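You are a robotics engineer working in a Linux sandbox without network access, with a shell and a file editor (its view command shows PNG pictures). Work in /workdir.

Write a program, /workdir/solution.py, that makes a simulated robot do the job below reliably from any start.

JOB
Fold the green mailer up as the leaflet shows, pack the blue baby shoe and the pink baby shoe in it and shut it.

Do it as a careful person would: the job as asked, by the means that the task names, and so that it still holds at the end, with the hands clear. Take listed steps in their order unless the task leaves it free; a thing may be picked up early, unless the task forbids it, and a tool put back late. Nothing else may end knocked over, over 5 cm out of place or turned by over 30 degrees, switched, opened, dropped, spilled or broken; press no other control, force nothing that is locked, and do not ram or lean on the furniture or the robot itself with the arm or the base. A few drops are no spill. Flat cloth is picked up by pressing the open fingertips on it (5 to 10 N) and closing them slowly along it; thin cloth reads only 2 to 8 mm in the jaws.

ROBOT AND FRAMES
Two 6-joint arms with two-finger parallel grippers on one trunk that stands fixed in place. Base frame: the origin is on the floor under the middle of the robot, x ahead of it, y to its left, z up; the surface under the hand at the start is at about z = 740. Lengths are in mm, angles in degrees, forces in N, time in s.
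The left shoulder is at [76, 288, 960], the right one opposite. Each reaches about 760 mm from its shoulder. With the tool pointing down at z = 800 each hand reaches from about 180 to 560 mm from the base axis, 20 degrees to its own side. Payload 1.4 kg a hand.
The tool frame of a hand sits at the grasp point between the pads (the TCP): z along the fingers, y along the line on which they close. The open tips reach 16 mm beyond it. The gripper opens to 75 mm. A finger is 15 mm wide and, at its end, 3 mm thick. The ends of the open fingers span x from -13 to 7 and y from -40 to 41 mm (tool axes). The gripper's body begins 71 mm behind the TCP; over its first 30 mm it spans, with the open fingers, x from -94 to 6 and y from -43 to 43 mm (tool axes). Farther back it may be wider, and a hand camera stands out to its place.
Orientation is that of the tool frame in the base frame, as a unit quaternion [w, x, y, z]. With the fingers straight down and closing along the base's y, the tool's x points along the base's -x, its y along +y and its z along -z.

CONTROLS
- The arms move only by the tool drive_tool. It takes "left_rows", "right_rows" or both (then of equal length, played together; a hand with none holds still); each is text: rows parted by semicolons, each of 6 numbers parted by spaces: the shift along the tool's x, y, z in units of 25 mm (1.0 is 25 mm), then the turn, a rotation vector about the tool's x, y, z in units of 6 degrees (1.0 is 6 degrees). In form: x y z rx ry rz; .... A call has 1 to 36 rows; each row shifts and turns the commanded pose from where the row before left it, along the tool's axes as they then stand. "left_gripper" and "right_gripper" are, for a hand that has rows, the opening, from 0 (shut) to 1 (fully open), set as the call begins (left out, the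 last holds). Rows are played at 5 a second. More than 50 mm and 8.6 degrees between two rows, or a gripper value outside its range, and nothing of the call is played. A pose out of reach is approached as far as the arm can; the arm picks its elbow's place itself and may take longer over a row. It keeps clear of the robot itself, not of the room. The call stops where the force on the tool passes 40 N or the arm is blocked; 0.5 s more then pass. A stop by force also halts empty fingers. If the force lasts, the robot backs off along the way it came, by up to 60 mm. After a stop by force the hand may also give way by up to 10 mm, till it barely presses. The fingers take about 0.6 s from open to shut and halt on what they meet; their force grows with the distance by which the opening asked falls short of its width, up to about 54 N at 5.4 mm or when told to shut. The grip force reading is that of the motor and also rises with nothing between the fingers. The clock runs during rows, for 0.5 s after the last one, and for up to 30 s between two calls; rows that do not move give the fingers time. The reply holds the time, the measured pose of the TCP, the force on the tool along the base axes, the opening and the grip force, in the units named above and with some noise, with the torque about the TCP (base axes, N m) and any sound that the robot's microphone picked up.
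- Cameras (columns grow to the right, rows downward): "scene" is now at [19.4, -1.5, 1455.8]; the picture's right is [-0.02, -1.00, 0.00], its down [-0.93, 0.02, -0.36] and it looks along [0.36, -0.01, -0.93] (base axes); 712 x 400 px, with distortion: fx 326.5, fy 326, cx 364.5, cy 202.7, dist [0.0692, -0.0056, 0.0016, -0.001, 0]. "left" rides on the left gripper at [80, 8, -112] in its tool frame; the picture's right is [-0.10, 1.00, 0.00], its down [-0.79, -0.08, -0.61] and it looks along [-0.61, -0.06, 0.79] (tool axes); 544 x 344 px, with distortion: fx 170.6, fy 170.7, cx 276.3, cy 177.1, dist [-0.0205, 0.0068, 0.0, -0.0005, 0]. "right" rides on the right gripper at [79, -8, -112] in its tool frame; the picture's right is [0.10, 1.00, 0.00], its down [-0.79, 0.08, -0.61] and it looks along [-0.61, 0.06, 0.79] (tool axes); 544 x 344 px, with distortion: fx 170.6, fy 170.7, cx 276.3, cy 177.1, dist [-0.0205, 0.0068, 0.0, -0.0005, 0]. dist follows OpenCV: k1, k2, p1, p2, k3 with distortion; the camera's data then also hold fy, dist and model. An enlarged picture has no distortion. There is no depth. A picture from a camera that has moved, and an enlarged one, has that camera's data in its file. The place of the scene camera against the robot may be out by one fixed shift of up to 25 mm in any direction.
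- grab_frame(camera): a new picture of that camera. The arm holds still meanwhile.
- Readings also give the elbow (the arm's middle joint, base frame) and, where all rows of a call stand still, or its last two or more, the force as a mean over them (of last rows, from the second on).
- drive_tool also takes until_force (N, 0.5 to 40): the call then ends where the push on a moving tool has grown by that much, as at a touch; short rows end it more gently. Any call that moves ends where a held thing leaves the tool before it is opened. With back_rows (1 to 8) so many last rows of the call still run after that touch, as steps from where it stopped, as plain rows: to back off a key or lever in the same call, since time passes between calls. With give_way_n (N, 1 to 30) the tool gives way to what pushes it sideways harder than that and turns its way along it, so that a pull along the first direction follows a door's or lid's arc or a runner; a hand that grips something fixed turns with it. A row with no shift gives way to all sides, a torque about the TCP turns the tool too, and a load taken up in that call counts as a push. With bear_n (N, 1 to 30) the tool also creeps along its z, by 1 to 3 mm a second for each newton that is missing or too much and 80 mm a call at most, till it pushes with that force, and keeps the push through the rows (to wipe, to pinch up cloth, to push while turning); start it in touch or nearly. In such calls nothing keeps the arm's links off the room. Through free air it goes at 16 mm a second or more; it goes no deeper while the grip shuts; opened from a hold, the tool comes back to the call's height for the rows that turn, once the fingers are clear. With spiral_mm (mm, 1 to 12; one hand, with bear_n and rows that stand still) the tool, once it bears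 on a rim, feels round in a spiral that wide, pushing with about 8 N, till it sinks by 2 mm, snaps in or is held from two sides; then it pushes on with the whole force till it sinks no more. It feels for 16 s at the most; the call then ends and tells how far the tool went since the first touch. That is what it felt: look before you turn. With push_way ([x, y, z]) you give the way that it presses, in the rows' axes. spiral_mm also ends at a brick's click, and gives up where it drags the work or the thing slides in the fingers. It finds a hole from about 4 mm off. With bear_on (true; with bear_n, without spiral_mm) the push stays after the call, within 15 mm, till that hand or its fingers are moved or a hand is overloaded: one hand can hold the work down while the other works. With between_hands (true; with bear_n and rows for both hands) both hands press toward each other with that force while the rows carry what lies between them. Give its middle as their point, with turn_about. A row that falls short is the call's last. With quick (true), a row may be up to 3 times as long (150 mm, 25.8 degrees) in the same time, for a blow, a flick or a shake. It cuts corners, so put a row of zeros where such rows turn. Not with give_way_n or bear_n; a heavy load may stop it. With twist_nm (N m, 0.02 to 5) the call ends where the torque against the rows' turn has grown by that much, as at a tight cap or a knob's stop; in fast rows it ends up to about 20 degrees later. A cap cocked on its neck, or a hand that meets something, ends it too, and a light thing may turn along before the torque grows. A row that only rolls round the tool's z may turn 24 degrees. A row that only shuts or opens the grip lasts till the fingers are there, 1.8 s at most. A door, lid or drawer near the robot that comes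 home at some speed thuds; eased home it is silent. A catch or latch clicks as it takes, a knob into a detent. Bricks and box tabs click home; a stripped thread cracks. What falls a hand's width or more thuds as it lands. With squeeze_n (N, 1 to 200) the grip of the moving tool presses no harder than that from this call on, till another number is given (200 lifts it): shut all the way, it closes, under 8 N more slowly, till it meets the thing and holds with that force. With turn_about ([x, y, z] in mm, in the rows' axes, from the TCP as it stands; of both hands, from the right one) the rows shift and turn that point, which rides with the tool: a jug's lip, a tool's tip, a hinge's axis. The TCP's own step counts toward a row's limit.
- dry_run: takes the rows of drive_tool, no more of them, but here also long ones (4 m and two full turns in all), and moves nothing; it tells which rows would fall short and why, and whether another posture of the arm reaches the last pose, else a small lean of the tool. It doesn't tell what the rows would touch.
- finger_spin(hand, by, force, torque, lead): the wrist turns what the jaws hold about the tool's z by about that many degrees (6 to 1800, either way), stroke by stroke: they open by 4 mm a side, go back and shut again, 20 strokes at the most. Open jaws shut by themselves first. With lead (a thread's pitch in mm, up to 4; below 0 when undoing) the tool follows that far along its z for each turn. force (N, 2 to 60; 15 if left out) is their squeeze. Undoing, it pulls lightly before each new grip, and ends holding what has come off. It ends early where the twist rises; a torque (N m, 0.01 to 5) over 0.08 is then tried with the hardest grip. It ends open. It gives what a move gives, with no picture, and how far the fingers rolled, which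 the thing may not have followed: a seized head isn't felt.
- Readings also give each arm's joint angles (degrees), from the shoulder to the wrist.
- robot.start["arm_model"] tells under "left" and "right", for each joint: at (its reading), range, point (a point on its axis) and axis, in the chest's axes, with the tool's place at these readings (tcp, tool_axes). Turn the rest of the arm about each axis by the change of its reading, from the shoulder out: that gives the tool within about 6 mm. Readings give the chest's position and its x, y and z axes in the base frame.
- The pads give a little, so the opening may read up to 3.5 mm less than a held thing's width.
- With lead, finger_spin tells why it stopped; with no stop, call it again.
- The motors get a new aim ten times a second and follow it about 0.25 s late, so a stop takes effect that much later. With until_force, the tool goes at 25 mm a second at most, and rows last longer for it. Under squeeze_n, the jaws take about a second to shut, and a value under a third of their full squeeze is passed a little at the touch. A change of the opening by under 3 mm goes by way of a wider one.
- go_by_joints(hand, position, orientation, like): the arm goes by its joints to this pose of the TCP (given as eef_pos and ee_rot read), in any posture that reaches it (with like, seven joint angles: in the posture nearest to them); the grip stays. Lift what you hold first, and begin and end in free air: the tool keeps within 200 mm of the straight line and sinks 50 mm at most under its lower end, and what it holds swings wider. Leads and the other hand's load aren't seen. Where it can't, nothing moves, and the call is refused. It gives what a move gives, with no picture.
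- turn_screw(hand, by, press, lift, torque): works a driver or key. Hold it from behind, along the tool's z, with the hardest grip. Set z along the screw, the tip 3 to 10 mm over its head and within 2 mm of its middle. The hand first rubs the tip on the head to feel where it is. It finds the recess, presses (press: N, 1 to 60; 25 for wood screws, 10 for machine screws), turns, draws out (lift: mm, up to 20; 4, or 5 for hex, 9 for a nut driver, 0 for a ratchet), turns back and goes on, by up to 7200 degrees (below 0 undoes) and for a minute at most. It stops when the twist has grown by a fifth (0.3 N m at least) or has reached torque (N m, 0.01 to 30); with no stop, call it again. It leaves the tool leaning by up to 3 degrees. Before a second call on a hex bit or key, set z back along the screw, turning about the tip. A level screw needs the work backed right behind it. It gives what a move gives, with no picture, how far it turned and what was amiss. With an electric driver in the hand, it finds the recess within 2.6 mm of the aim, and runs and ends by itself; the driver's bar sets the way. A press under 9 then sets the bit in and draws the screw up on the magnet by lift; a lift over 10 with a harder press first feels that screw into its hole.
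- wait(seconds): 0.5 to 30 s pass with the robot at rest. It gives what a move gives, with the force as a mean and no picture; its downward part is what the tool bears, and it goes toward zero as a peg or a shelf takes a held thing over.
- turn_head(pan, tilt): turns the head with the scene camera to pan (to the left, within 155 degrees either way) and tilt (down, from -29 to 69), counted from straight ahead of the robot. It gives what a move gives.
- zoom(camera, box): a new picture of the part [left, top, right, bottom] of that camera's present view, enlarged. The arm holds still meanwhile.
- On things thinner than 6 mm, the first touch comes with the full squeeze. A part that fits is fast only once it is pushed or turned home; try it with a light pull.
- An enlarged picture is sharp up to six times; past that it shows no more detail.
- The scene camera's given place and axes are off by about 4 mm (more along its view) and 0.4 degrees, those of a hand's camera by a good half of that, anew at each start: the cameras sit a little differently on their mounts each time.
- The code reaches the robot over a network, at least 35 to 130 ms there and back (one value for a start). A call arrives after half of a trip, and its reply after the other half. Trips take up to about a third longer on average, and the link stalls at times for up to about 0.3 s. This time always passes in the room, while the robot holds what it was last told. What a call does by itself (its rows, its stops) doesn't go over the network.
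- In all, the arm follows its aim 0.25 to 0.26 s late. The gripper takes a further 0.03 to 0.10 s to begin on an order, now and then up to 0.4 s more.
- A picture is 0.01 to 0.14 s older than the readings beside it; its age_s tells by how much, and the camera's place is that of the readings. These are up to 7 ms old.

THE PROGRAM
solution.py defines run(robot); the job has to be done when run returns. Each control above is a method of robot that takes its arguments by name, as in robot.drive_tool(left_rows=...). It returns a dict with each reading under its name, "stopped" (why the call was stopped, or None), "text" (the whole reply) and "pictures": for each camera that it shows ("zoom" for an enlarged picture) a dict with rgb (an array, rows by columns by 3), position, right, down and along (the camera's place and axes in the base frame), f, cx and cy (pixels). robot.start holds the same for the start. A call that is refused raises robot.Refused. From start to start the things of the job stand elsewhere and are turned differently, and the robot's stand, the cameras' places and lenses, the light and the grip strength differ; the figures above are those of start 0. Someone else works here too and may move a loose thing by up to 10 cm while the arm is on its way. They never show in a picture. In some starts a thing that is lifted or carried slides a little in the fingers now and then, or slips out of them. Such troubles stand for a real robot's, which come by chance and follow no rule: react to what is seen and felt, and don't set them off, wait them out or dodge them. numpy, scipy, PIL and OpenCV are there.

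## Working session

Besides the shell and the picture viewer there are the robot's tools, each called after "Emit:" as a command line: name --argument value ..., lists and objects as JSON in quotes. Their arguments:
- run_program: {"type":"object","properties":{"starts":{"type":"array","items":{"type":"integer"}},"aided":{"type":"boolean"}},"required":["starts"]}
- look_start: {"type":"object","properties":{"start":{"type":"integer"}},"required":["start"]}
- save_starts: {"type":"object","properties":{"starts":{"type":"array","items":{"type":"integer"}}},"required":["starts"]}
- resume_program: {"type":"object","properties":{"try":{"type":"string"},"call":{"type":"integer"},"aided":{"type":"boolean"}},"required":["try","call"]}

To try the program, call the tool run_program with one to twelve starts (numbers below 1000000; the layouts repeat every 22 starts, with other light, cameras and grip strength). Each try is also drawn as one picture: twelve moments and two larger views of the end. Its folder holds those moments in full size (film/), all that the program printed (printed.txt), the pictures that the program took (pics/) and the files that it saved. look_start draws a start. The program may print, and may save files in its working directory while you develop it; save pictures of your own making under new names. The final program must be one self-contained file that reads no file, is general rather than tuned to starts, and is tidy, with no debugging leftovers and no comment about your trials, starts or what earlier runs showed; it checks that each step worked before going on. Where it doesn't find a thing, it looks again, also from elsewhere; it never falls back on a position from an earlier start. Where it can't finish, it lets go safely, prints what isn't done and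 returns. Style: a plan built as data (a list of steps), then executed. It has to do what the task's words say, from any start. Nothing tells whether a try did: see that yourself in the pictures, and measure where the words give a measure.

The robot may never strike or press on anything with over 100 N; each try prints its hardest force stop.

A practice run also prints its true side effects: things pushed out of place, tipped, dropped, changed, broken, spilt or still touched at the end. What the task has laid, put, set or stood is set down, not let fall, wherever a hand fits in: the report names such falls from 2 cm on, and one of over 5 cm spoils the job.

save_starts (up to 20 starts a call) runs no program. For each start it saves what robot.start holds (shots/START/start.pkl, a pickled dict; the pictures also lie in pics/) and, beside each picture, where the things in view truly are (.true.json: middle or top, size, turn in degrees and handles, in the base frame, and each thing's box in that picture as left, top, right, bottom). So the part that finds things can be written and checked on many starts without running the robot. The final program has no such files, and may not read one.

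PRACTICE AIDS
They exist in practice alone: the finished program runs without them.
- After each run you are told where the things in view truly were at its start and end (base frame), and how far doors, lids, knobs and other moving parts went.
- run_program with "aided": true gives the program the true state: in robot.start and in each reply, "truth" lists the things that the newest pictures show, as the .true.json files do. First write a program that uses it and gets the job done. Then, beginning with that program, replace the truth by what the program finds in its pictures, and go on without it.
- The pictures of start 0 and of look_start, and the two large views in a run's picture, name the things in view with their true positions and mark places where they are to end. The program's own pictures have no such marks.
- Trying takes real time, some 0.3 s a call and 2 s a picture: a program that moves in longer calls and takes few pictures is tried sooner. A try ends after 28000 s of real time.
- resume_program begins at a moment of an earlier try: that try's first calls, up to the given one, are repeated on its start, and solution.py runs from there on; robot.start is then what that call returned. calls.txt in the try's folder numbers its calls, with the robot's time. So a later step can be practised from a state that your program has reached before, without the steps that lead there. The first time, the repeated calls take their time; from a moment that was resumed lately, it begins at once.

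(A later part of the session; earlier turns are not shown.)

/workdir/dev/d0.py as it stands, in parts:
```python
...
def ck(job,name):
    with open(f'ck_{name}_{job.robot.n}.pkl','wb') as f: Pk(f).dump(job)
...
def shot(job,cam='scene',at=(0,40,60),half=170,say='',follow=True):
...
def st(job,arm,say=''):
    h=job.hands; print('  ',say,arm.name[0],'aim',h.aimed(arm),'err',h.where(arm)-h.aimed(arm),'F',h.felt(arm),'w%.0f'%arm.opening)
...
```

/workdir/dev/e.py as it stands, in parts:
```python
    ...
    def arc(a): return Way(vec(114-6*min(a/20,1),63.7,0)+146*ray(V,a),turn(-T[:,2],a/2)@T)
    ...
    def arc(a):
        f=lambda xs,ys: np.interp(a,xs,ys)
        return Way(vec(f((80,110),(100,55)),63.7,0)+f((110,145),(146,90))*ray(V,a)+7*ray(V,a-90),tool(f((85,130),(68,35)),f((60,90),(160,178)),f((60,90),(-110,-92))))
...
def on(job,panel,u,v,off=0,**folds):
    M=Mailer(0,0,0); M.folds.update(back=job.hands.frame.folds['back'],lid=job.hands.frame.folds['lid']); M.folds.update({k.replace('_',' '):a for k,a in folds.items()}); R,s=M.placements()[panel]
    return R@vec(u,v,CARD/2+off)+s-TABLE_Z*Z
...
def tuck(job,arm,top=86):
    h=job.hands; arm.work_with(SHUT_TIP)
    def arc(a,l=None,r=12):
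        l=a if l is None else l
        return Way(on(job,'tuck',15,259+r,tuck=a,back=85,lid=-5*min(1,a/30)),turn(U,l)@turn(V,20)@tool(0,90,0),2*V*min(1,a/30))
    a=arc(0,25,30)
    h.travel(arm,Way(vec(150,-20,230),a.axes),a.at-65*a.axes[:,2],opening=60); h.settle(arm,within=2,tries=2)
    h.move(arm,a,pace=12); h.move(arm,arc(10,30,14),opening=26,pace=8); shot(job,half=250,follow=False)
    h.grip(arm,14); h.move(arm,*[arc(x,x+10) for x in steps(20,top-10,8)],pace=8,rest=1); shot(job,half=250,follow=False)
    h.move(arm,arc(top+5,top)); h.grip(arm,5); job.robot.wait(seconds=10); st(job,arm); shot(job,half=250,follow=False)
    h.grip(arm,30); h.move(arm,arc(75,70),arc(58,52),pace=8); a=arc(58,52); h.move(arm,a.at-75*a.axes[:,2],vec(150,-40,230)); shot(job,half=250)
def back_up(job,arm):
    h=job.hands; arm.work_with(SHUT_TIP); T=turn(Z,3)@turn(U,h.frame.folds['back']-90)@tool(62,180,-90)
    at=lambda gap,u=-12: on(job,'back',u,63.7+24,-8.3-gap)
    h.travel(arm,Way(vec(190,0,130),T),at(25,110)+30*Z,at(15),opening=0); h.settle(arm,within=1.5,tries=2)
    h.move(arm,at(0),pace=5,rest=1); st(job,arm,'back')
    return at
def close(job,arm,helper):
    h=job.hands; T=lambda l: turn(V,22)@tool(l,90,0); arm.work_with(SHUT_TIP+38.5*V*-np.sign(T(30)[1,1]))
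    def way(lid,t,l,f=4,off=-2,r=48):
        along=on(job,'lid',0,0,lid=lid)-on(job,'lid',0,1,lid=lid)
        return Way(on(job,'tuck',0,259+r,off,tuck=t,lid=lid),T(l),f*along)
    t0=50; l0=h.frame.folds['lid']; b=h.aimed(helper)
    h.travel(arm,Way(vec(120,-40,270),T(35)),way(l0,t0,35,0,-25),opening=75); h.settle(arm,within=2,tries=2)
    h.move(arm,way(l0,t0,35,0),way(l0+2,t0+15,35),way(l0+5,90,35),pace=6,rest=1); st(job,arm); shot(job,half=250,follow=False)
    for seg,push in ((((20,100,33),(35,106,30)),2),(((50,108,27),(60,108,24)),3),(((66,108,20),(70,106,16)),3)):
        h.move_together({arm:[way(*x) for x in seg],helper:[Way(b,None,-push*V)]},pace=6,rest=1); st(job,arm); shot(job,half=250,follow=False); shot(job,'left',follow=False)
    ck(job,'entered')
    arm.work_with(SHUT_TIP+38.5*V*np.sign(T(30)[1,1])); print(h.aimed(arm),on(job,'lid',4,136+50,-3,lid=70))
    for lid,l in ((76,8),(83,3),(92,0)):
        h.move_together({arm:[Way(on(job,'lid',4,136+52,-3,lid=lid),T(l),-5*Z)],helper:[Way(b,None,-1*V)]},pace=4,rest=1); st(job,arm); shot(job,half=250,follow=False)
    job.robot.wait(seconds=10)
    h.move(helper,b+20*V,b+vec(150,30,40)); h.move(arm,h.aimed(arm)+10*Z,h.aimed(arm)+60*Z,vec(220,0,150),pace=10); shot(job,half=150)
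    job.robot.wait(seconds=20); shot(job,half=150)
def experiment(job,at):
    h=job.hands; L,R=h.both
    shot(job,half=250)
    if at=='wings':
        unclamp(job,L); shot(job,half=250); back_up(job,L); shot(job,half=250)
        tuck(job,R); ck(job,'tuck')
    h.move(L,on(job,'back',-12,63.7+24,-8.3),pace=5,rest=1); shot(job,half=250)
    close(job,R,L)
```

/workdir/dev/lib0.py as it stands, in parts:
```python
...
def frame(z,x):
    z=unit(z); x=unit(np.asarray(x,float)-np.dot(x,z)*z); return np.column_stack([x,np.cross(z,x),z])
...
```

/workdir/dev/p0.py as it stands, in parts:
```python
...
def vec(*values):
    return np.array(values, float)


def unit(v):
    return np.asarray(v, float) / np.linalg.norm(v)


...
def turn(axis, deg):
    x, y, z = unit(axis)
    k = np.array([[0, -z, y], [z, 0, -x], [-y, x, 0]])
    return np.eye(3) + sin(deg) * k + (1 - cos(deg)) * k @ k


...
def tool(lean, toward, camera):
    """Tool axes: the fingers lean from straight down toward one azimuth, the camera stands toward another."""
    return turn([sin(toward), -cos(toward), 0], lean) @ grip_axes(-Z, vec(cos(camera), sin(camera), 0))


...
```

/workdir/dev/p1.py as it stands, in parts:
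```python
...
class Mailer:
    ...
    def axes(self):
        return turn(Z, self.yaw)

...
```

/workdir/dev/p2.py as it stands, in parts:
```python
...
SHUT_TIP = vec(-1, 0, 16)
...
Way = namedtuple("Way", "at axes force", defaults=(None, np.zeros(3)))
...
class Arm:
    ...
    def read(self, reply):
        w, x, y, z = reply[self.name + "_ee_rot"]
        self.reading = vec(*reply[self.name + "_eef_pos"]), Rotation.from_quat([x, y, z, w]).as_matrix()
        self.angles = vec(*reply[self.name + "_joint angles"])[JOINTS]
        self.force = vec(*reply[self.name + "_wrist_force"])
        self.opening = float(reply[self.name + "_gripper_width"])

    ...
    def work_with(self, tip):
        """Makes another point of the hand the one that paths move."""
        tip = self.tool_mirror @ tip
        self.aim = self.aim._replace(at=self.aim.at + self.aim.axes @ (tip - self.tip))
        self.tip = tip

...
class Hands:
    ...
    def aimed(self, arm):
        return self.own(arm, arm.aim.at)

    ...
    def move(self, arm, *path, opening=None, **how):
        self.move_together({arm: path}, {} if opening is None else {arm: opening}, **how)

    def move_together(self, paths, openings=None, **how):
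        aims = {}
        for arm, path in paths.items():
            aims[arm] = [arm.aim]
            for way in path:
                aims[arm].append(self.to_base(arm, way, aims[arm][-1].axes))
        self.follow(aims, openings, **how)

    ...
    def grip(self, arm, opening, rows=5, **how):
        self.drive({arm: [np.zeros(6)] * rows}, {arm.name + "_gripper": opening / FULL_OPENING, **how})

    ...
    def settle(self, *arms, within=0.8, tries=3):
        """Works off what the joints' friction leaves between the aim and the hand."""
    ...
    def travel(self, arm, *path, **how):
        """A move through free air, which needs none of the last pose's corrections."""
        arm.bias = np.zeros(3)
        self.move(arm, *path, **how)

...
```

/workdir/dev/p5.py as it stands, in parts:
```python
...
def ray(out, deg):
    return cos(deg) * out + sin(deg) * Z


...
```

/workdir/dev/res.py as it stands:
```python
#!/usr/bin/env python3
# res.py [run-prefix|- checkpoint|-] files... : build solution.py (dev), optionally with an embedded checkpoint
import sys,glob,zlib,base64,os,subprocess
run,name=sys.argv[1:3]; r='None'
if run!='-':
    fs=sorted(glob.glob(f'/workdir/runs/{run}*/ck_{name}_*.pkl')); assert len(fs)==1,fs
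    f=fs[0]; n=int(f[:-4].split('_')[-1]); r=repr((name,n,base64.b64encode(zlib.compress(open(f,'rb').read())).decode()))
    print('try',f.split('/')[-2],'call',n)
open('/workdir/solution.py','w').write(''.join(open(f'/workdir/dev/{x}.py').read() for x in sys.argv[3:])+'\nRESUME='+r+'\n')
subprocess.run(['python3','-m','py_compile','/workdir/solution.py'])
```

View /workdir/pics/m.png

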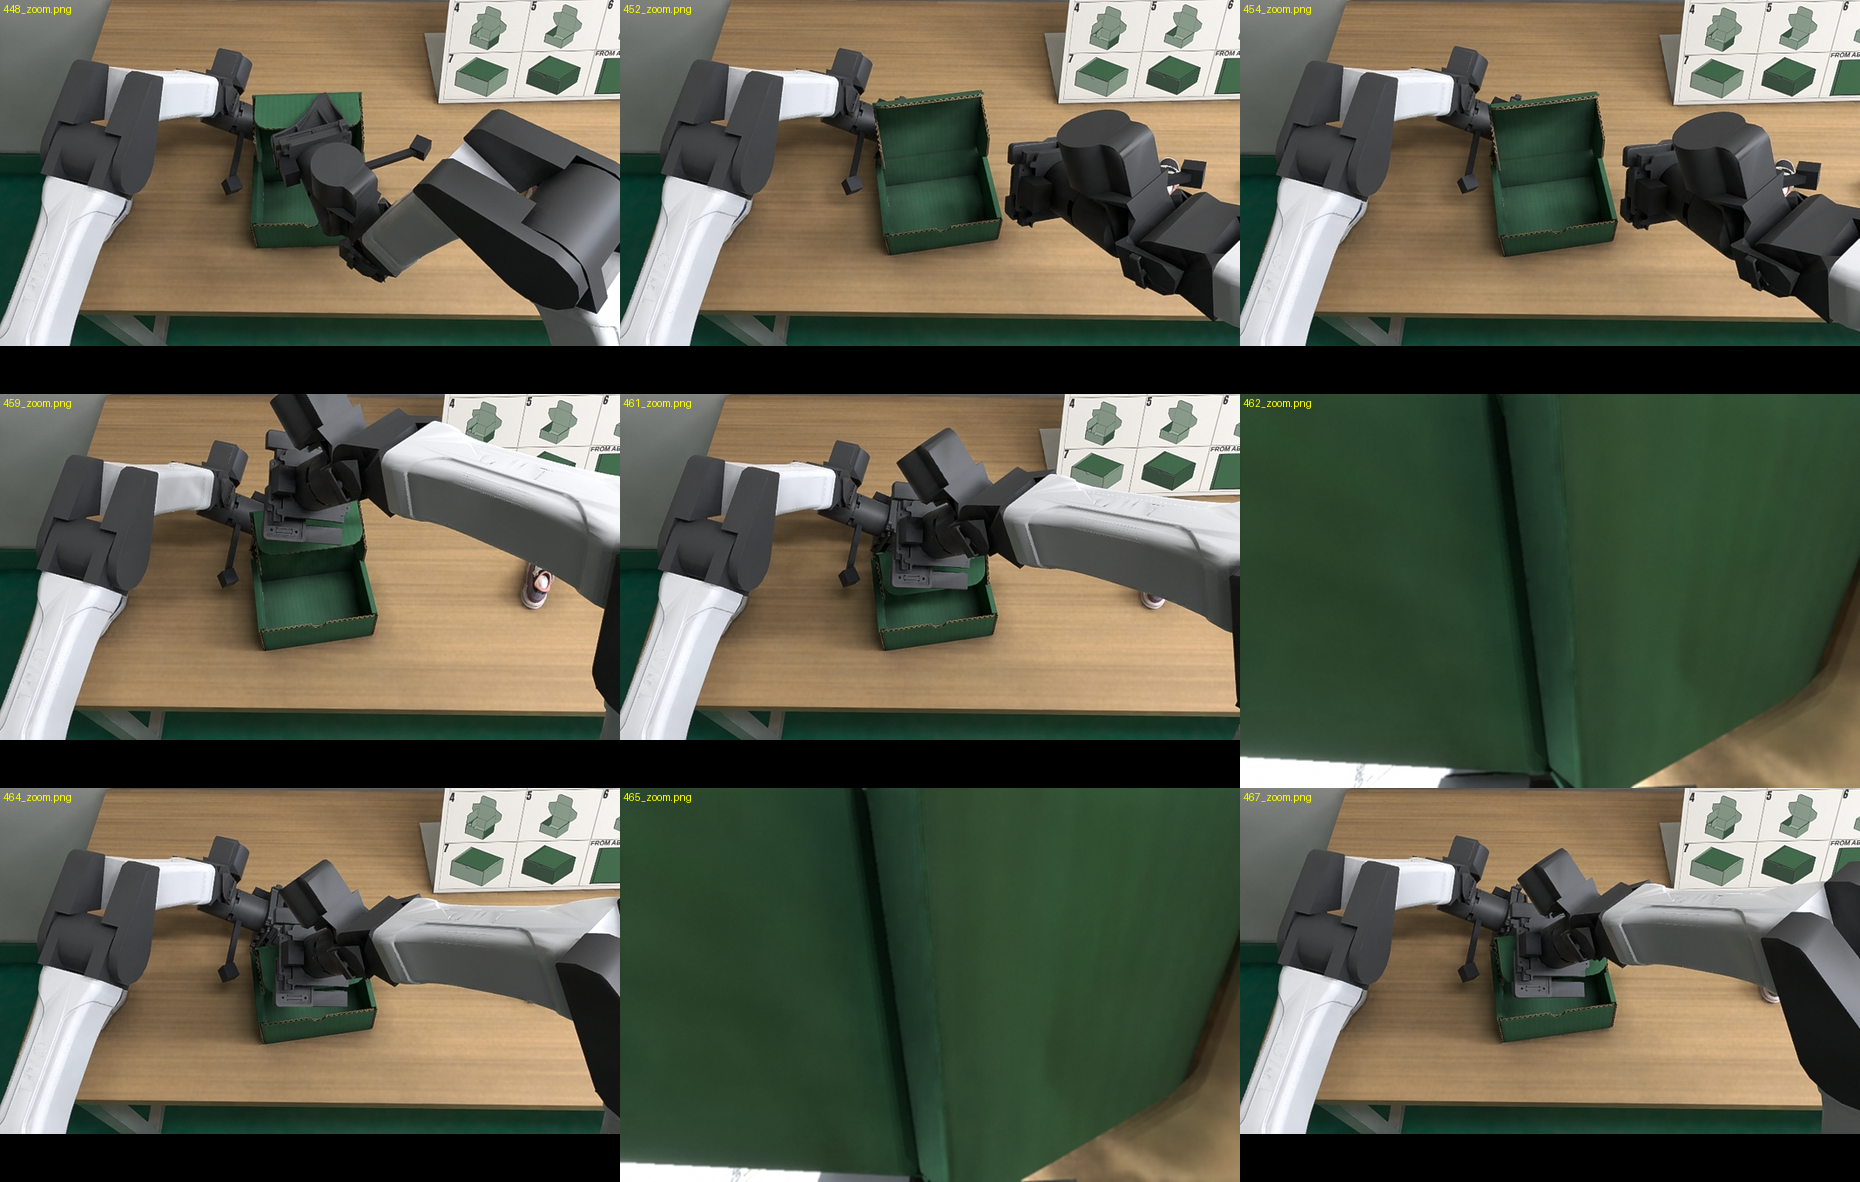

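```bash
cd /workdir/dev; python3 - <<'E'
s=open('e.py').read()
s=s.replace("lid=-5*min(1,a/30)),turn(U,l)@turn(V,20)@tool(0,90,0),2*V*min(1,a/30))","lid=1),turn(U,l)@turn(V,20)@tool(0,90,0),1.5*V*min(1,a/30))")
s=s.replace("h.grip(arm,30); h.move(arm,arc(75,70),arc(58,52),pace=8); a=arc(58,52); h.move(arm,a.at-75*a.axes[:,2],vec(150,-40,230))",
 "h.grip(arm,20); h.move(arm,arc(75,70),arc(58,52),pace=8); h.grip(arm,50); a=arc(50,42); h.move(arm,a,a.at+80*ray(-V,45),vec(150,-50,250))")
a=s.index('def close('); b=s.index('def experiment')
s=s[:a]+'''def close(job,arm,helper):
    h=job.hands; W=48; T=lambda l: turn(U,l)@turn(V,22)@tool(0,90,0); front=SHUT_TIP+(W/2+1)*V*-np.sign(T(30)[1,1]); arm.work_with(front)
    P=lambda panel,v,off,lid,t=0: on(job,panel,0,v,off,tuck=t,lid=lid+90-h.frame.folds['back'])
    def way(lid,t,l,f=3,off=-2,r=42):
        return Way(P('tuck',259+r,off,lid,t),T(l),f*unit(P('lid',0,0,lid)-P('lid',1,0,lid)))
    t0=50; l0=h.frame.folds['lid']+h.frame.folds['back']-90; b=h.aimed(helper)
    h.travel(arm,Way(vec(120,-40,270),T(35)),way(l0,t0,35,0,-25),opening=W); h.settle(arm,within=2,tries=2)
    h.move(arm,way(l0,t0,35,0),way(l0+3,t0+15,35),way(l0+8,90,35),pace=6,rest=1); st(job,arm); shot(job,half=250,follow=False)
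    for seg,push in ((((20,93,27),(32,95,19)),2),(((45,100,11),(54,106,20)),3),(((60,109,26),),3),(((67,106,31),),3)):
        h.move_together({arm:[way(*x) for x in seg],helper:[Way(b,None,-push*V)]},pace=5,rest=1); st(job,arm); shot(job,half=250,follow=False)
    ck(job,'entered')
    arm.work_with(2*SHUT_TIP-front); print(h.aimed(arm),P('lid',259-40,-3,67))
    for lid,l in ((75,18),(83,4),(92,-8)):
        h.move_together({arm:[Way(P('lid',259-40,-3,lid),T(l),-4*Z)],helper:[Way(b,None,-1*V)]},pace=4,rest=1); st(job,arm); shot(job,half=250,follow=False)
    job.robot.wait(seconds=10)
    h.move(helper,b+20*V,b+vec(150,30,40)); h.move(arm,h.aimed(arm)+10*Z,h.aimed(arm)+60*Z,vec(220,0,150),pace=10); shot(job,half=150)
    job.robot.wait(seconds=20); shot(job,half=150)
'''+s[b:]
s=s.replace("    h.move(L,on(job,'back',-12,63.7+24,-8.3),pace=5,rest=1); shot(job,half=250)\n","    h.move(L,h.aimed(L)+15*V); shot(job,half=250); back_up(job,L,True); shot(job,half=250); ck(job,'backed')\n")
s=s.replace("def back_up(job,arm):","def back_up(job,arm,there=False):").replace("h.travel(arm,Way(vec(190,0,130),T),at(25,110)+30*Z,at(15),opening=0)","h.travel(arm,*([] if there else [Way(vec(190,0,130),T),at(25,110)+30*Z]),Way(at(15),T),opening=0)")
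open('e.py','w').write(s)
E
./res.py 053 wings p0 p1 p2 p3 p5 d0 e
```

```text
try 053_start12 call 362
```

Emit:
resume_program --try "053_start12" --call 362 --aided true

```text
start 12: the program ran to its end; ended at 686 s after 19 calls; force stops 0; side effects: shoe mailer back is still touched; shoe mailer lid is still touched; shoe mailer flap is still touched; picture: runs/057_start12/film.png
truly, at the start (base frame, mm): green mailer middle [386.0, -37.0, 741.0], turned -80.0 degrees; blue baby shoe middle [400.0, 349.0, 768.0], turned -22.0 degrees; green mailer inside top [390.0, -37.0, 743.0], turned -80.0 degrees; pink baby shoe middle [468.0, -381.0, 768.0], turned -26.0 degrees; green mailer right front ear middle [309.0, -167.0, 741.0], turned to -0.0 degrees (shut 90.0, open 0.0); green mailer left wall top middle [356.0, 125.0, 741.0], turned to 0.0 degrees (shut 90.0, open 0.0); green mailer left inner wall middle [349.0, 163.0, 741.0], turned to 0.0 degrees (shut 90.0, open 0.0); green mailer left outer wall middle [363.0, 86.0, 741.0], turned to -0.0 degrees (shut 90.0, open 0.0); green mailer left front ear middle [268.0, 57.0, 741.0], turned to -0.0 degrees (shut 90.0, open 0.0); green mailer front wall middle [288.0, -55.0, 741.0], turned to 0.0 degrees (shut 90.0, open 0.0); green mailer right outer wall middle [409.0, -160.0, 741.0], turned to 0.0 degrees (shut 90.0, open 0.0); green mailer right wall top middle [416.0, -199.0, 741.0], turned to 0.0 degrees (shut 90.0, open 0.0); green mailer right inner wall middle [423.0, -238.0, 741.0], turned to 0.0 degrees (shut 90.0, open 0.0); green mailer left back ear middle [463.0, 93.0, 741.0], turned to 0.0 degrees (shut 90.0, open 0.0); green mailer right back ear middle [504.0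, -131.0, 741.0], turned to 0.0 degrees (shut 90.0, open 0.0); green mailer back wall middle [485.0, -19.0, 741.0], turned to -0.0 degrees (shut 90.0, open 0.0)
truly, at the end (base frame, mm): green mailer middle [413.0, 16.0, 741.0], turned -86.0 degrees; blue baby shoe middle [400.0, 349.0, 768.0], turned -22.0 degrees; green mailer inside top [417.0, 17.0, 743.0], turned -86.0 degrees; pink baby shoe middle [468.0, -381.0, 768.0], turned -26.0 degrees; green mailer back wall middle [481.0, 21.0, 778.0], turned to 83.8 degrees (shut 90.0, open 0.0); green mailer tuck flap middle [460.0, 20.0, 962.0], turned to 44.0 degrees (shut 90.0, open 0.0); green mailer lid middle [484.0, 21.0, 877.0], turned to 6.9 degrees (shut 90.0, open 0.0); green mailer right back ear middle [458.0, -66.0, 780.0], turned to 89.6 degrees (shut 90.0, open 0.0); green mailer right lid wing middle [462.0, -57.0, 877.0], turned to 90.1 degrees (shut 90.0, open 0.0); green mailer left back ear middle [447.0, 104.0, 780.0], turned to 89.6 degrees (shut 90.0, open 0.0); green mailer right inner wall middle [419.0, -65.0, 780.0], turned to 103.6 degrees (shut 90.0, open 0.0); green mailer left inner wall middle [408.0, 98.0, 780.0], turned to 101.8 degrees (shut 90.0, open 0.0); green mailer right outer wall middle [419.0, -72.0, 778.0], turned to 89.8 degrees (shut 90.0, open 0.0); green mailer left outer wall middle [407.0, 105.0, 778.0], turned to 89.7 degrees (shut 90.0, open 0.0); green mailer right wall top middle [419.0, -69.0, 815.0], turned to 75.6 degrees (shut 90.0, open 0.0); green mailer left wall top middle [408.0, 101.0, 815.0], turned to 77.5 degrees (shut 90.0, open 0.0)
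truly, parts that move: green mailer right front ear turns from 90 (shut) to 0 (open) degrees: -0 at the start, -0 to -0 on the way, -0 at the end; green mailer left wall top turns from 90 (shut) to 0 (open) degrees: 0 at the start, 0 to 78.7 on the way, 77.5 at the end; green mailer left inner wall turns from 90 (shut) to 0 (open) degrees: 0 at the start, 0 to 101.8 on the way, 101.8 at the end; green mailer left outer wall turns from 90 (shut) to 0 (open) degrees: -0 at the start, -0 to 89.8 on the way, 89.7 at the end; green mailer left front ear turns from 90 (shut) to 0 (open) degrees: -0 at the start, -0 to 89.6 on the way, 89.6 at the end; green mailer front wall turns from 90 (shut) to 0 (open) degrees: 0 at the start, 0 to 89.4 on the way, 89.4 at the end; green mailer right outer wall turns from 90 (shut) to 0 (open) degrees: 0 at the start, 0 to 89.8 on the way, 89.8 at the end; green mailer right wall top turns from 90 (shut) to 0 (open) degrees: 0 at the start, 0 to 75.7 on the way, 75.6 at the end
 [363]  413,16,-89  Ltop=79 Rwin=90 
 [367]  413,16,-89  Ltop=78 
   back l aim [-12.   74.5  24.3] err [ 1.8 -2.8 -6.8] F [-0.5  4.5 -2. ] w0
 [372]  412,16,-89   
 [378]  412,16,-88  lid=7 tuc=6 
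FAILED a move was cut short (stopped in row 10 (right hand): the held thing left the tool; the commanded pose is now the measured one) ['tuck:837', 'move:331', 'move_together:339', 'follow:363']
    l aim [-12.   75.5  24.3] err [ 1.7 -1.  -7.2] F [-0.5  0.9 -0.8] w0
    r aim [ 18.1  74.6 204.2] err [0. 0. 0.] F [ 1.7 -2.2 -0.1] w14
 [381]  413,16,-86  tuc=44
```

```bash
cd /workdir; ls; ls dev; wc -l dev/*.py
```

```text
__pycache__
dev
pics
runs
shots
solution.py
start0
d0.py
e.py
e_box.py
e_lid.py
e_walls.py
geo.py
last.sh
lib0.py
lib1.py
lib2.py
lib3.py
mk.sh
mont.py
p0.py
p1.py
p2.py
p3.py
p5.py
res.py
t1.py
t2.py
t3.py
t4.py
t5.py
util.py
   71 dev/d0.py
  174 dev/e.py
  121 dev/e_box.py
  173 dev/e_lid.py
   80 dev/e_walls.py
   23 dev/geo.py
   57 dev/lib0.py
   51 dev/lib1.py
   24 dev/lib2.py
   79 dev/lib3.py
   12 dev/mont.py
   72 dev/p0.py
  115 dev/p1.py
  235 dev/p2.py
  141 dev/p3.py
   62 dev/p5.py
   10 dev/res.py
   38 dev/t1.py
    6 dev/t2.py
    6 dev/t3.py
   11 dev/t4.py
   33 dev/t5.py
   13 dev/util.py
 1607 total
```

```bash
cd /workdir/dev; cat p0.py p1.py p2.py
```

```text
"""Folds the green mailer, packs both baby shoes in it and shuts it."""
from collections import namedtuple

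import cv2
import numpy as np
from scipy import ndimage
from scipy.optimize import least_squares
from scipy.spatial.transform import Rotation

TABLE_Z = 740.0
U, V, Z = np.eye(3)


class Failed(Exception):
    """A step did not reach its goal."""


class Slipped(Failed):
    """What the jaws had between them has left them."""


# ---------------------------------------------------------------- geometry

def vec(*values):
    return np.array(values, float)


def unit(v):
    return np.asarray(v, float) / np.linalg.norm(v)


def sin(deg):
    return np.sin(np.radians(deg))


def cos(deg):
    return np.cos(np.radians(deg))


def wrap(deg):
    return (deg + 180) % 360 - 180


def turn(axis, deg):
    x, y, z = unit(axis)
    k = np.array([[0, -z, y], [z, 0, -x], [-y, x, 0]])
    return np.eye(3) + sin(deg) * k + (1 - cos(deg)) * k @ k


def rotvec(matrix):
    return Rotation.from_matrix(matrix).as_rotvec()


def rotmat(vector):
    return Rotation.from_rotvec(vector).as_matrix()


def grip_axes(along, camera):
    """Tool axes with the fingers pointing `along` and the hand's camera on the side `camera`."""
    z = unit(along)
    x = unit(camera - np.dot(camera, z) * z)
    return np.column_stack([x, np.cross(z, x), z])


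def tool(lean, toward, camera):
    """Tool axes: the fingers lean from straight down toward one azimuth, the camera stands toward another."""
    return turn([sin(toward), -cos(toward), 0], lean) @ grip_axes(-Z, vec(cos(camera), sin(camera), 0))


def steps(first, last, pitch):
    return np.linspace(first, last, int(np.ceil(abs(last - first) / pitch)) + 1)


# ---------------------------------------------------------------- the mailer
# Mailer frame: origin under the middle of the base, u to the right, v toward the lid, z up.

CARD = 2.6
Panel = namedtuple("Panel", "parent hinge out outline")


def both_halves(half):
    return half + [(-u, v) for u, v in half[::-1]]


def cut_blank():
    """The panels of the flat blank: each one's parent, a point of its crease, the way out from it and its outline."""
    ear = [(84.2, 67), (139.5, 67), (143.5, 71), (143.5, 118.3), (119, 132), (84.2, 134.3)]
    wing = [(77, 138), (86, 139.5), (97, 144.5), (108, 152), (119, 163), (130, 177), (139.5, 191.5), (139.5, 230),
            (77, 253)]
    panels = {
        "base": (None, (0, 0), V, both_halves([(87.6, -63.7), (87.6, 63.7)])),
        "front": ("base", (0, -63.7), -V, both_halves([(5, -126), (11, -136), (84.2, -136), (84.2, -63.7)])),
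        "back": ("base", (0, 63.7), V, both_halves([(84.2, 63.7), (84.2, 136)])),
        "lid": ("back", (0, 136), V, both_halves([(77, 136), (77, 259)])),
        "tuck": ("lid", (0, 259), V, both_halves([(71.7, 259), (71.7, 303), (70, 311), (66, 318), (59, 323), (50, 325)])),
    }
    for name, side in (("right", 1), ("left", -1)):
        for part, parent, outline in (
                ("front ear", "front", [(u, -v) for u, v in ear[::-1]]),
                ("back ear", "back", ear),
                ("wing", "lid", wing),
                ("outer", "base", [(87.6, -65), (160.6, -65), (160.6, 65), (87.6, 65)]),
                ("top", name + " outer", [(160.6, -61), (166.6, -61), (166.6, 61), (160.6, 61)]),
                ("inner", name + " top", [(166.6, -61), (236.8, -57.5), (236.8, 57.5), (166.6, 61)])):
            panels[f"{name} {part}"] = (parent, (side * outline[0][0], 0), side * U,
                                        [(side * u, v) for u, v in outline[::side]])
    return {name: Panel(parent, vec(*hinge, CARD / 2), out, np.array([(u, v, CARD / 2) for u, v in outline]))
            for name, (parent, hinge, out, outline) in panels.items()}


PANELS = cut_blank()


def inside_outline(outline, points):
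    a, b = outline[:, None, :2], np.roll(outline, -1, 0)[:, None, :2]
    x, y = points[None, :, 0], points[None, :, 1]
    rise = b[..., 1] - a[..., 1] + 1e-9
    crossing = ((a[..., 1] > y) != (b[..., 1] > y)) & (x < a[..., 0] + (y - a[..., 1]) * (b[..., 0] - a[..., 0]) / rise)
    return crossing.sum(0) % 2 == 1


def rim_of(outline, pitch=5):
    """Points along an outline, with its direction there."""
    points, directions = [], []
    for a, b in zip(outline, np.roll(outline, -1, 0)):
        count = int(np.linalg.norm(b - a) / pitch)
        points += [a + (b - a) * (k + 0.5) / count for k in range(count)]
        directions += [unit(b - a)] * count
    return np.array(points), np.array(directions)


RIMS = {name: rim_of(panel.outline) for name, panel in PANELS.items()}


class Mailer:
    """Where the mailer lies (base frame) and how far each crease is folded."""

    def __init__(self, x, y, yaw, folds=None):
        self.x, self.y, self.yaw = x, y, yaw
        self.folds = dict(folds or dict.fromkeys(PANELS, 0.0))

    @property
    def origin(self):
        return vec(self.x, self.y, TABLE_Z)

    @property
    def axes(self):
        return turn(Z, self.yaw)

    def changed(self, shift=(0, 0, 0), **folds):
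        return Mailer(self.x + shift[0], self.y + shift[1], self.yaw + shift[2], {**self.folds, **folds})

    def placements(self):
        """For each panel, the turn and shift that take it from the flat blank to the base frame."""
        placed = {None: (self.axes, self.origin)}
        for name, panel in PANELS.items():
            rot, shift = placed[panel.parent]
            fold = turn(np.cross(panel.out, Z), self.folds[name])
            placed[name] = rot @ fold, shift + rot @ (panel.hinge - fold @ panel.hinge)
        del placed[None]
        return placed

    def hits(self, eye, points):
        """For each point, how far along the line from the eye to it the first panel lies (1 is at the point)."""
        nearest = np.full(len(points), np.inf)
        for name, (rot, shift) in self.placements().items():
            start, rays = (eye - shift) @ rot, (points - eye) @ rot
            share = (CARD / 2 - start[2]) / (rays[:, 2] + 1e-9)
            hit = (share > 0) & inside_outline(PANELS[name].outline, start + share[:, None] * rays)
            nearest = np.where(hit, np.minimum(nearest, share), nearest)
        return nearest

    def rims(self, eye, names=PANELS):
        """Points on the rims of the panels' faces toward the eye, with the way along the rim and the way out of it."""
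        placed, found = self.placements(), []
        for name in names:
            rot, shift = placed[name]
            points, along = RIMS[name]
            face = np.sign(((eye - shift) @ rot)[2] - CARD / 2) * CARD / 2 * Z
            found.append([(points + face) @ rot.T + shift, along @ rot.T, np.cross(along, Z) @ rot.T])
        return [np.vstack(column) for column in zip(*found)]

    def silhouette(self, eye):
        points, along, out = self.rims(eye)
        free = np.isinf(self.hits(eye, points + 2.5 * out)) & np.isinf(self.hits(eye, points + 6 * out))
        return points[free], along[free], out[free]


# ---------------------------------------------------------------- arms

JOINTS = [0, 1, 3, 4, 5, 6]
JOINT_STIFFNESS = vec(200, 200, 200, 28, 13, 8)  # N m per radian
JOINT_OFFSETS = {"left": vec(0.87, 1.4, -1.6, 1.7, 3.12, -0.85), "right": vec(0.37, -0.6, 1.45, -1.82, 0.72, 2.95)}
FULL_OPENING = 75.0
SHUT_TIP = vec(-1, 0, 16)

# A point of a path: where the working point of the hand is, the tool's axes and the force that it bears with.
Way = namedtuple("Way", "at axes force", defaults=(None, np.zeros(3)))


class Chain:
    """The kinematics of one arm, in the base frame."""

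    def __init__(self, model, chest):
        self.zero = np.array(model["at"], float)[JOINTS]
        self.limits = np.array(model["range"], float)[JOINTS]
        self.points = np.array(model["point"], float)[JOINTS] + chest
        self.axes = np.array(model["axis"], float)[JOINTS]
        self.axes /= np.linalg.norm(self.axes, axis=1)[:, None]
        self.tcp = np.array(model["tcp"], float) + chest
        self.tool = Rotation.from_matrix(np.array(model["tool_axes"], float).T).as_matrix()

    def forward(self, q):
        rot, shift, points, axes = np.eye(3), np.zeros(3), [], []
        for angle, axis, point in zip(q - self.zero, self.axes, self.points):
            points.append(rot @ point + shift)
            axes.append(rot @ axis)
            step = turn(axis, angle)
            shift = shift + rot @ (point - step @ point)
            rot = rot @ step
        return rot @ self.tcp + shift, rot @ self.tool, np.array(points), np.array(axes)

    def inverse(self, at, axes, q):
        """The joint angles of a pose, and how many degrees they stay inside their limits."""
        for _ in range(40):
            tcp, rot, points, joint_axes = self.forward(q)
            miss = np.r_[at - tcp, 150 * rotvec(axes @ rot.T)]
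            if np.abs(miss).max() < 0.05:
                break
            jac = np.r_[np.cross(joint_axes, tcp - points).T, 150 * joint_axes.T]
            change = np.degrees(np.linalg.solve(jac.T @ jac + 25 * np.eye(6), jac.T @ miss))
            q = q + change * min(1, 20 / np.abs(change).max())
            q[2] = max(q[2], -10)
        if np.abs(miss).max() > 1:
            return q, -99.0
        return q, min((q - self.limits[:, 0]).min(), (self.limits[:, 1] - q).min())


class Arm:
    """One arm. Its paths are given in its own view of the mailer frame, where u counts toward its own side."""

    def __init__(self, start, name):
        self.name, self.side = name, 1 if name == "right" else -1
        self.mirror = np.diag([self.side, 1, 1.0])
        self.tool_mirror = np.diag([1, self.side, 1.0])
        self.chain = Chain(start["arm_model"][name], vec(*start["chest position"]))
        self.offsets = JOINT_OFFSETS[name]
        self.mount = np.zeros(6)
        self.tip = SHUT_TIP
        self.read(start)
        self.start_over()

    def read(self, reply):
        w, x, y, z = reply[self.name + "_ee_rot"]
        self.reading = vec(*reply[self.name + "_eef_pos"]), Rotation.from_quat([x, y, z, w]).as_matrix()
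        self.angles = vec(*reply[self.name + "_joint angles"])[JOINTS]
        self.force = vec(*reply[self.name + "_wrist_force"])
        self.opening = float(reply[self.name + "_gripper_width"])

    def start_over(self):
        """Takes the measured pose for the commanded one."""
        self.told, self.told_angles, self.bias = self.reading, self.angles, np.zeros(3)
        self.aim = Way(*self.actual())

    def corrected(self, reading, offsets):
        """The true pose of the tool for a pose that the motors read."""
        q, _ = self.chain.inverse(*reading, self.angles)
        return self.chain.forward(q + offsets)[:2]

    def actual(self):
        tcp, axes = self.corrected(self.reading, self.offsets)
        return tcp + axes @ self.tip, axes

    def work_with(self, tip):
        """Makes another point of the hand the one that paths move."""
        tip = self.tool_mirror @ tip
        self.aim = self.aim._replace(at=self.aim.at + self.aim.axes @ (tip - self.tip))
        self.tip = tip

    def rows_to(self, way):
        """The rows that take the hand to a way point (base frame), allowing for the joints' offsets and give."""
        at = way.at + self.bias
        q, margin = self.chain.inverse(at - way.axes @ self.tip, way.axes, self.told_angles)
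        _, _, points, axes = self.chain.forward(q)
        torques = np.cross(axes, at - points) @ way.force / 1000
        goal, goal_axes = self.chain.forward(q - self.offsets + np.degrees(torques / JOINT_STIFFNESS))[:2]
        if margin < 0:
            raise Failed(f"the {self.name} hand cannot reach {np.round(way.at)}")
        at, axes = self.told
        self.told, self.told_angles = (goal, goal_axes), q
        return np.r_[axes.T @ (goal - at) / 25, np.degrees(rotvec(axes.T @ goal_axes)) / 6]


def tip_corner(arm):
    """How far the fingertip's lowest corner lies under its middle."""
    return np.abs(arm.aim.axes[2]) @ [6, 3, 0]


class Hands:
    """Moves the two arms along paths given in the mailer frame."""

    def __init__(self, robot):
        self.robot = robot
        self.left, self.right = Arm(robot.start, "left"), Arm(robot.start, "right")
        self.both = self.left, self.right
        self.frame = Mailer(390, 0, -90)
        self.heard = ""

    def other(self, arm):
        return self.left if arm is self.right else self.right

    def to_base(self, arm, way, axes):
        way = way if isinstance(way, Way) else Way(way)
        rot = self.frame.axes @ arm.mirror
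        axes = axes if way.axes is None else rot @ way.axes @ arm.tool_mirror
        return Way(self.frame.origin + rot @ np.asarray(way.at, float), axes, rot @ np.asarray(way.force, float))

    def own(self, arm, point):
        return arm.mirror @ self.frame.axes.T @ (point - self.frame.origin)

    def where(self, arm):
        return self.own(arm, arm.actual()[0])

    def aimed(self, arm):
        return self.own(arm, arm.aim.at)

    def felt(self, arm):
        return arm.mirror @ self.frame.axes.T @ arm.force

    def move(self, arm, *path, opening=None, **how):
        self.move_together({arm: path}, {} if opening is None else {arm: opening}, **how)

    def move_together(self, paths, openings=None, **how):
        aims = {}
        for arm, path in paths.items():
            aims[arm] = [arm.aim]
            for way in path:
                aims[arm].append(self.to_base(arm, way, aims[arm][-1].axes))
        self.follow(aims, openings, **how)

    def follow(self, aims, openings=None, pace=30, rest=0, **extra):
        """Plays way points (base frame) at so many mm a row, all arms in step, then `rest` still rows."""
        ways = {arm: [] for arm in aims}
        for k in range(1, max(map(len, aims.values()))):
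            legs = {arm: (aim[min(k, len(aim)) - 1], aim[min(k, len(aim) - 1)]) for arm, aim in aims.items()}
            count = 1 + int(max(max(np.linalg.norm(b.at - a.at) / pace, np.linalg.norm(b.force - a.force) / 3,
                                    np.degrees(np.linalg.norm(rotvec(a.axes.T @ b.axes))) / 7) for a, b in legs.values()))
            for arm, (a, b) in legs.items():
                swing = rotvec(a.axes.T @ b.axes)
                ways[arm] += [Way(a.at + t * (b.at - a.at), a.axes @ rotmat(t * swing), a.force + t * (b.force - a.force))
                              for t in np.arange(1, count + 1) / count]
        before = {arm: (arm.told, arm.told_angles) for arm in aims}
        try:
            rows = {arm: [arm.rows_to(way) for way in ways[arm]] + [np.zeros(6)] * rest for arm in aims}
        except Failed:
            for arm in aims:
                arm.told, arm.told_angles = before[arm]
            raise
        for arm in aims:
            arm.aim = aims[arm][-1]
        extra.update({arm.name + "_gripper": width / FULL_OPENING for arm, width in (openings or {}).items()})
        for k in range(0, max(map(len, rows.values())), 36):
            self.drive({arm: part[k:k + 36] for arm, part in rows.items()}, extra)

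    def drive(self, rows, extra):
        texts = {arm.name + "_rows": ";".join(" ".join(f"{x:.4f}" for x in row) for row in part)
                 for arm, part in rows.items()}
        reply = self.robot.drive_tool(**texts, **extra)
        self.take(reply)
        short = [line for line in reply["text"].splitlines() if "out of reach" in line]
        if reply["stopped"] or short:
            for arm in rows:
                arm.start_over()
            why = reply["stopped"] or short[0]
            raise (Slipped if "left the tool" in why else Failed)(f"a move was cut short ({why})")

    def grip(self, arm, opening, rows=5, **how):
        self.drive({arm: [np.zeros(6)] * rows}, {arm.name + "_gripper": opening / FULL_OPENING, **how})

    def take(self, reply):
        for arm in self.both:
            arm.read(reply)
        self.heard += "".join(line for line in reply["text"].splitlines() if "sound" in line or "heard" in line)

    def settle(self, *arms, within=0.8, tries=3):
        """Works off what the joints' friction leaves between the aim and the hand."""
        for _ in range(tries):
            misses = {arm: arm.actual()[0] - arm.aim.at for arm in arms}
            if max(np.abs(miss).max() for miss in misses.values()) < within:
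                break
            for arm, miss in misses.items():
                arm.bias = np.clip(arm.bias - 0.9 * miss, -15, 15)
            self.follow({arm: [arm.aim] * 2 for arm in arms}, rest=1)

    def travel(self, arm, *path, **how):
        """A move through free air, which needs none of the last pose's corrections."""
        arm.bias = np.zeros(3)
        self.move(arm, *path, **how)

    def touch(self, arm, at):
        """Sets the hand down near a point; returns the height at which it reads as just touching."""
        at = at + tip_corner(arm) * Z
        self.move(arm, at + 8 * Z, pace=15, rest=2)
        self.settle(arm, within=1.2, tries=2)
        for height in (2, -2, -6, -10, -14):
            self.move(arm, at + height * Z, pace=4, rest=2)
            if arm.force[2] > 3.5:
                return self.where(arm)[2] + (arm.force[2] - 2) / 7.5
        raise Failed(f"the {arm.name} hand does not find the table")

    def press(self, points, newtons, brace=(0, 0, 0)):
        """Bears down with shut fingertips on a point for each arm, and sideways with the force `brace`."""
        points = {arm: at + tip_corner(arm) * Z for arm, at in points.items()}
        self.move_together({arm: [at - Z] for arm, at in points.items()}, pace=3, rest=1)
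        asked = dict.fromkeys(points, 0)
        for _ in range(4):
            for arm in points:
                asked[arm] += min(0.6 * (newtons - arm.force[2]), 10)
            self.move_together({arm: [Way(at - Z, None, brace - asked[arm] * Z)] for arm, at in points.items()},
                               pace=3, rest=1)
            if min(arm.force[2] for arm in points) > 0.85 * newtons:
                return
```

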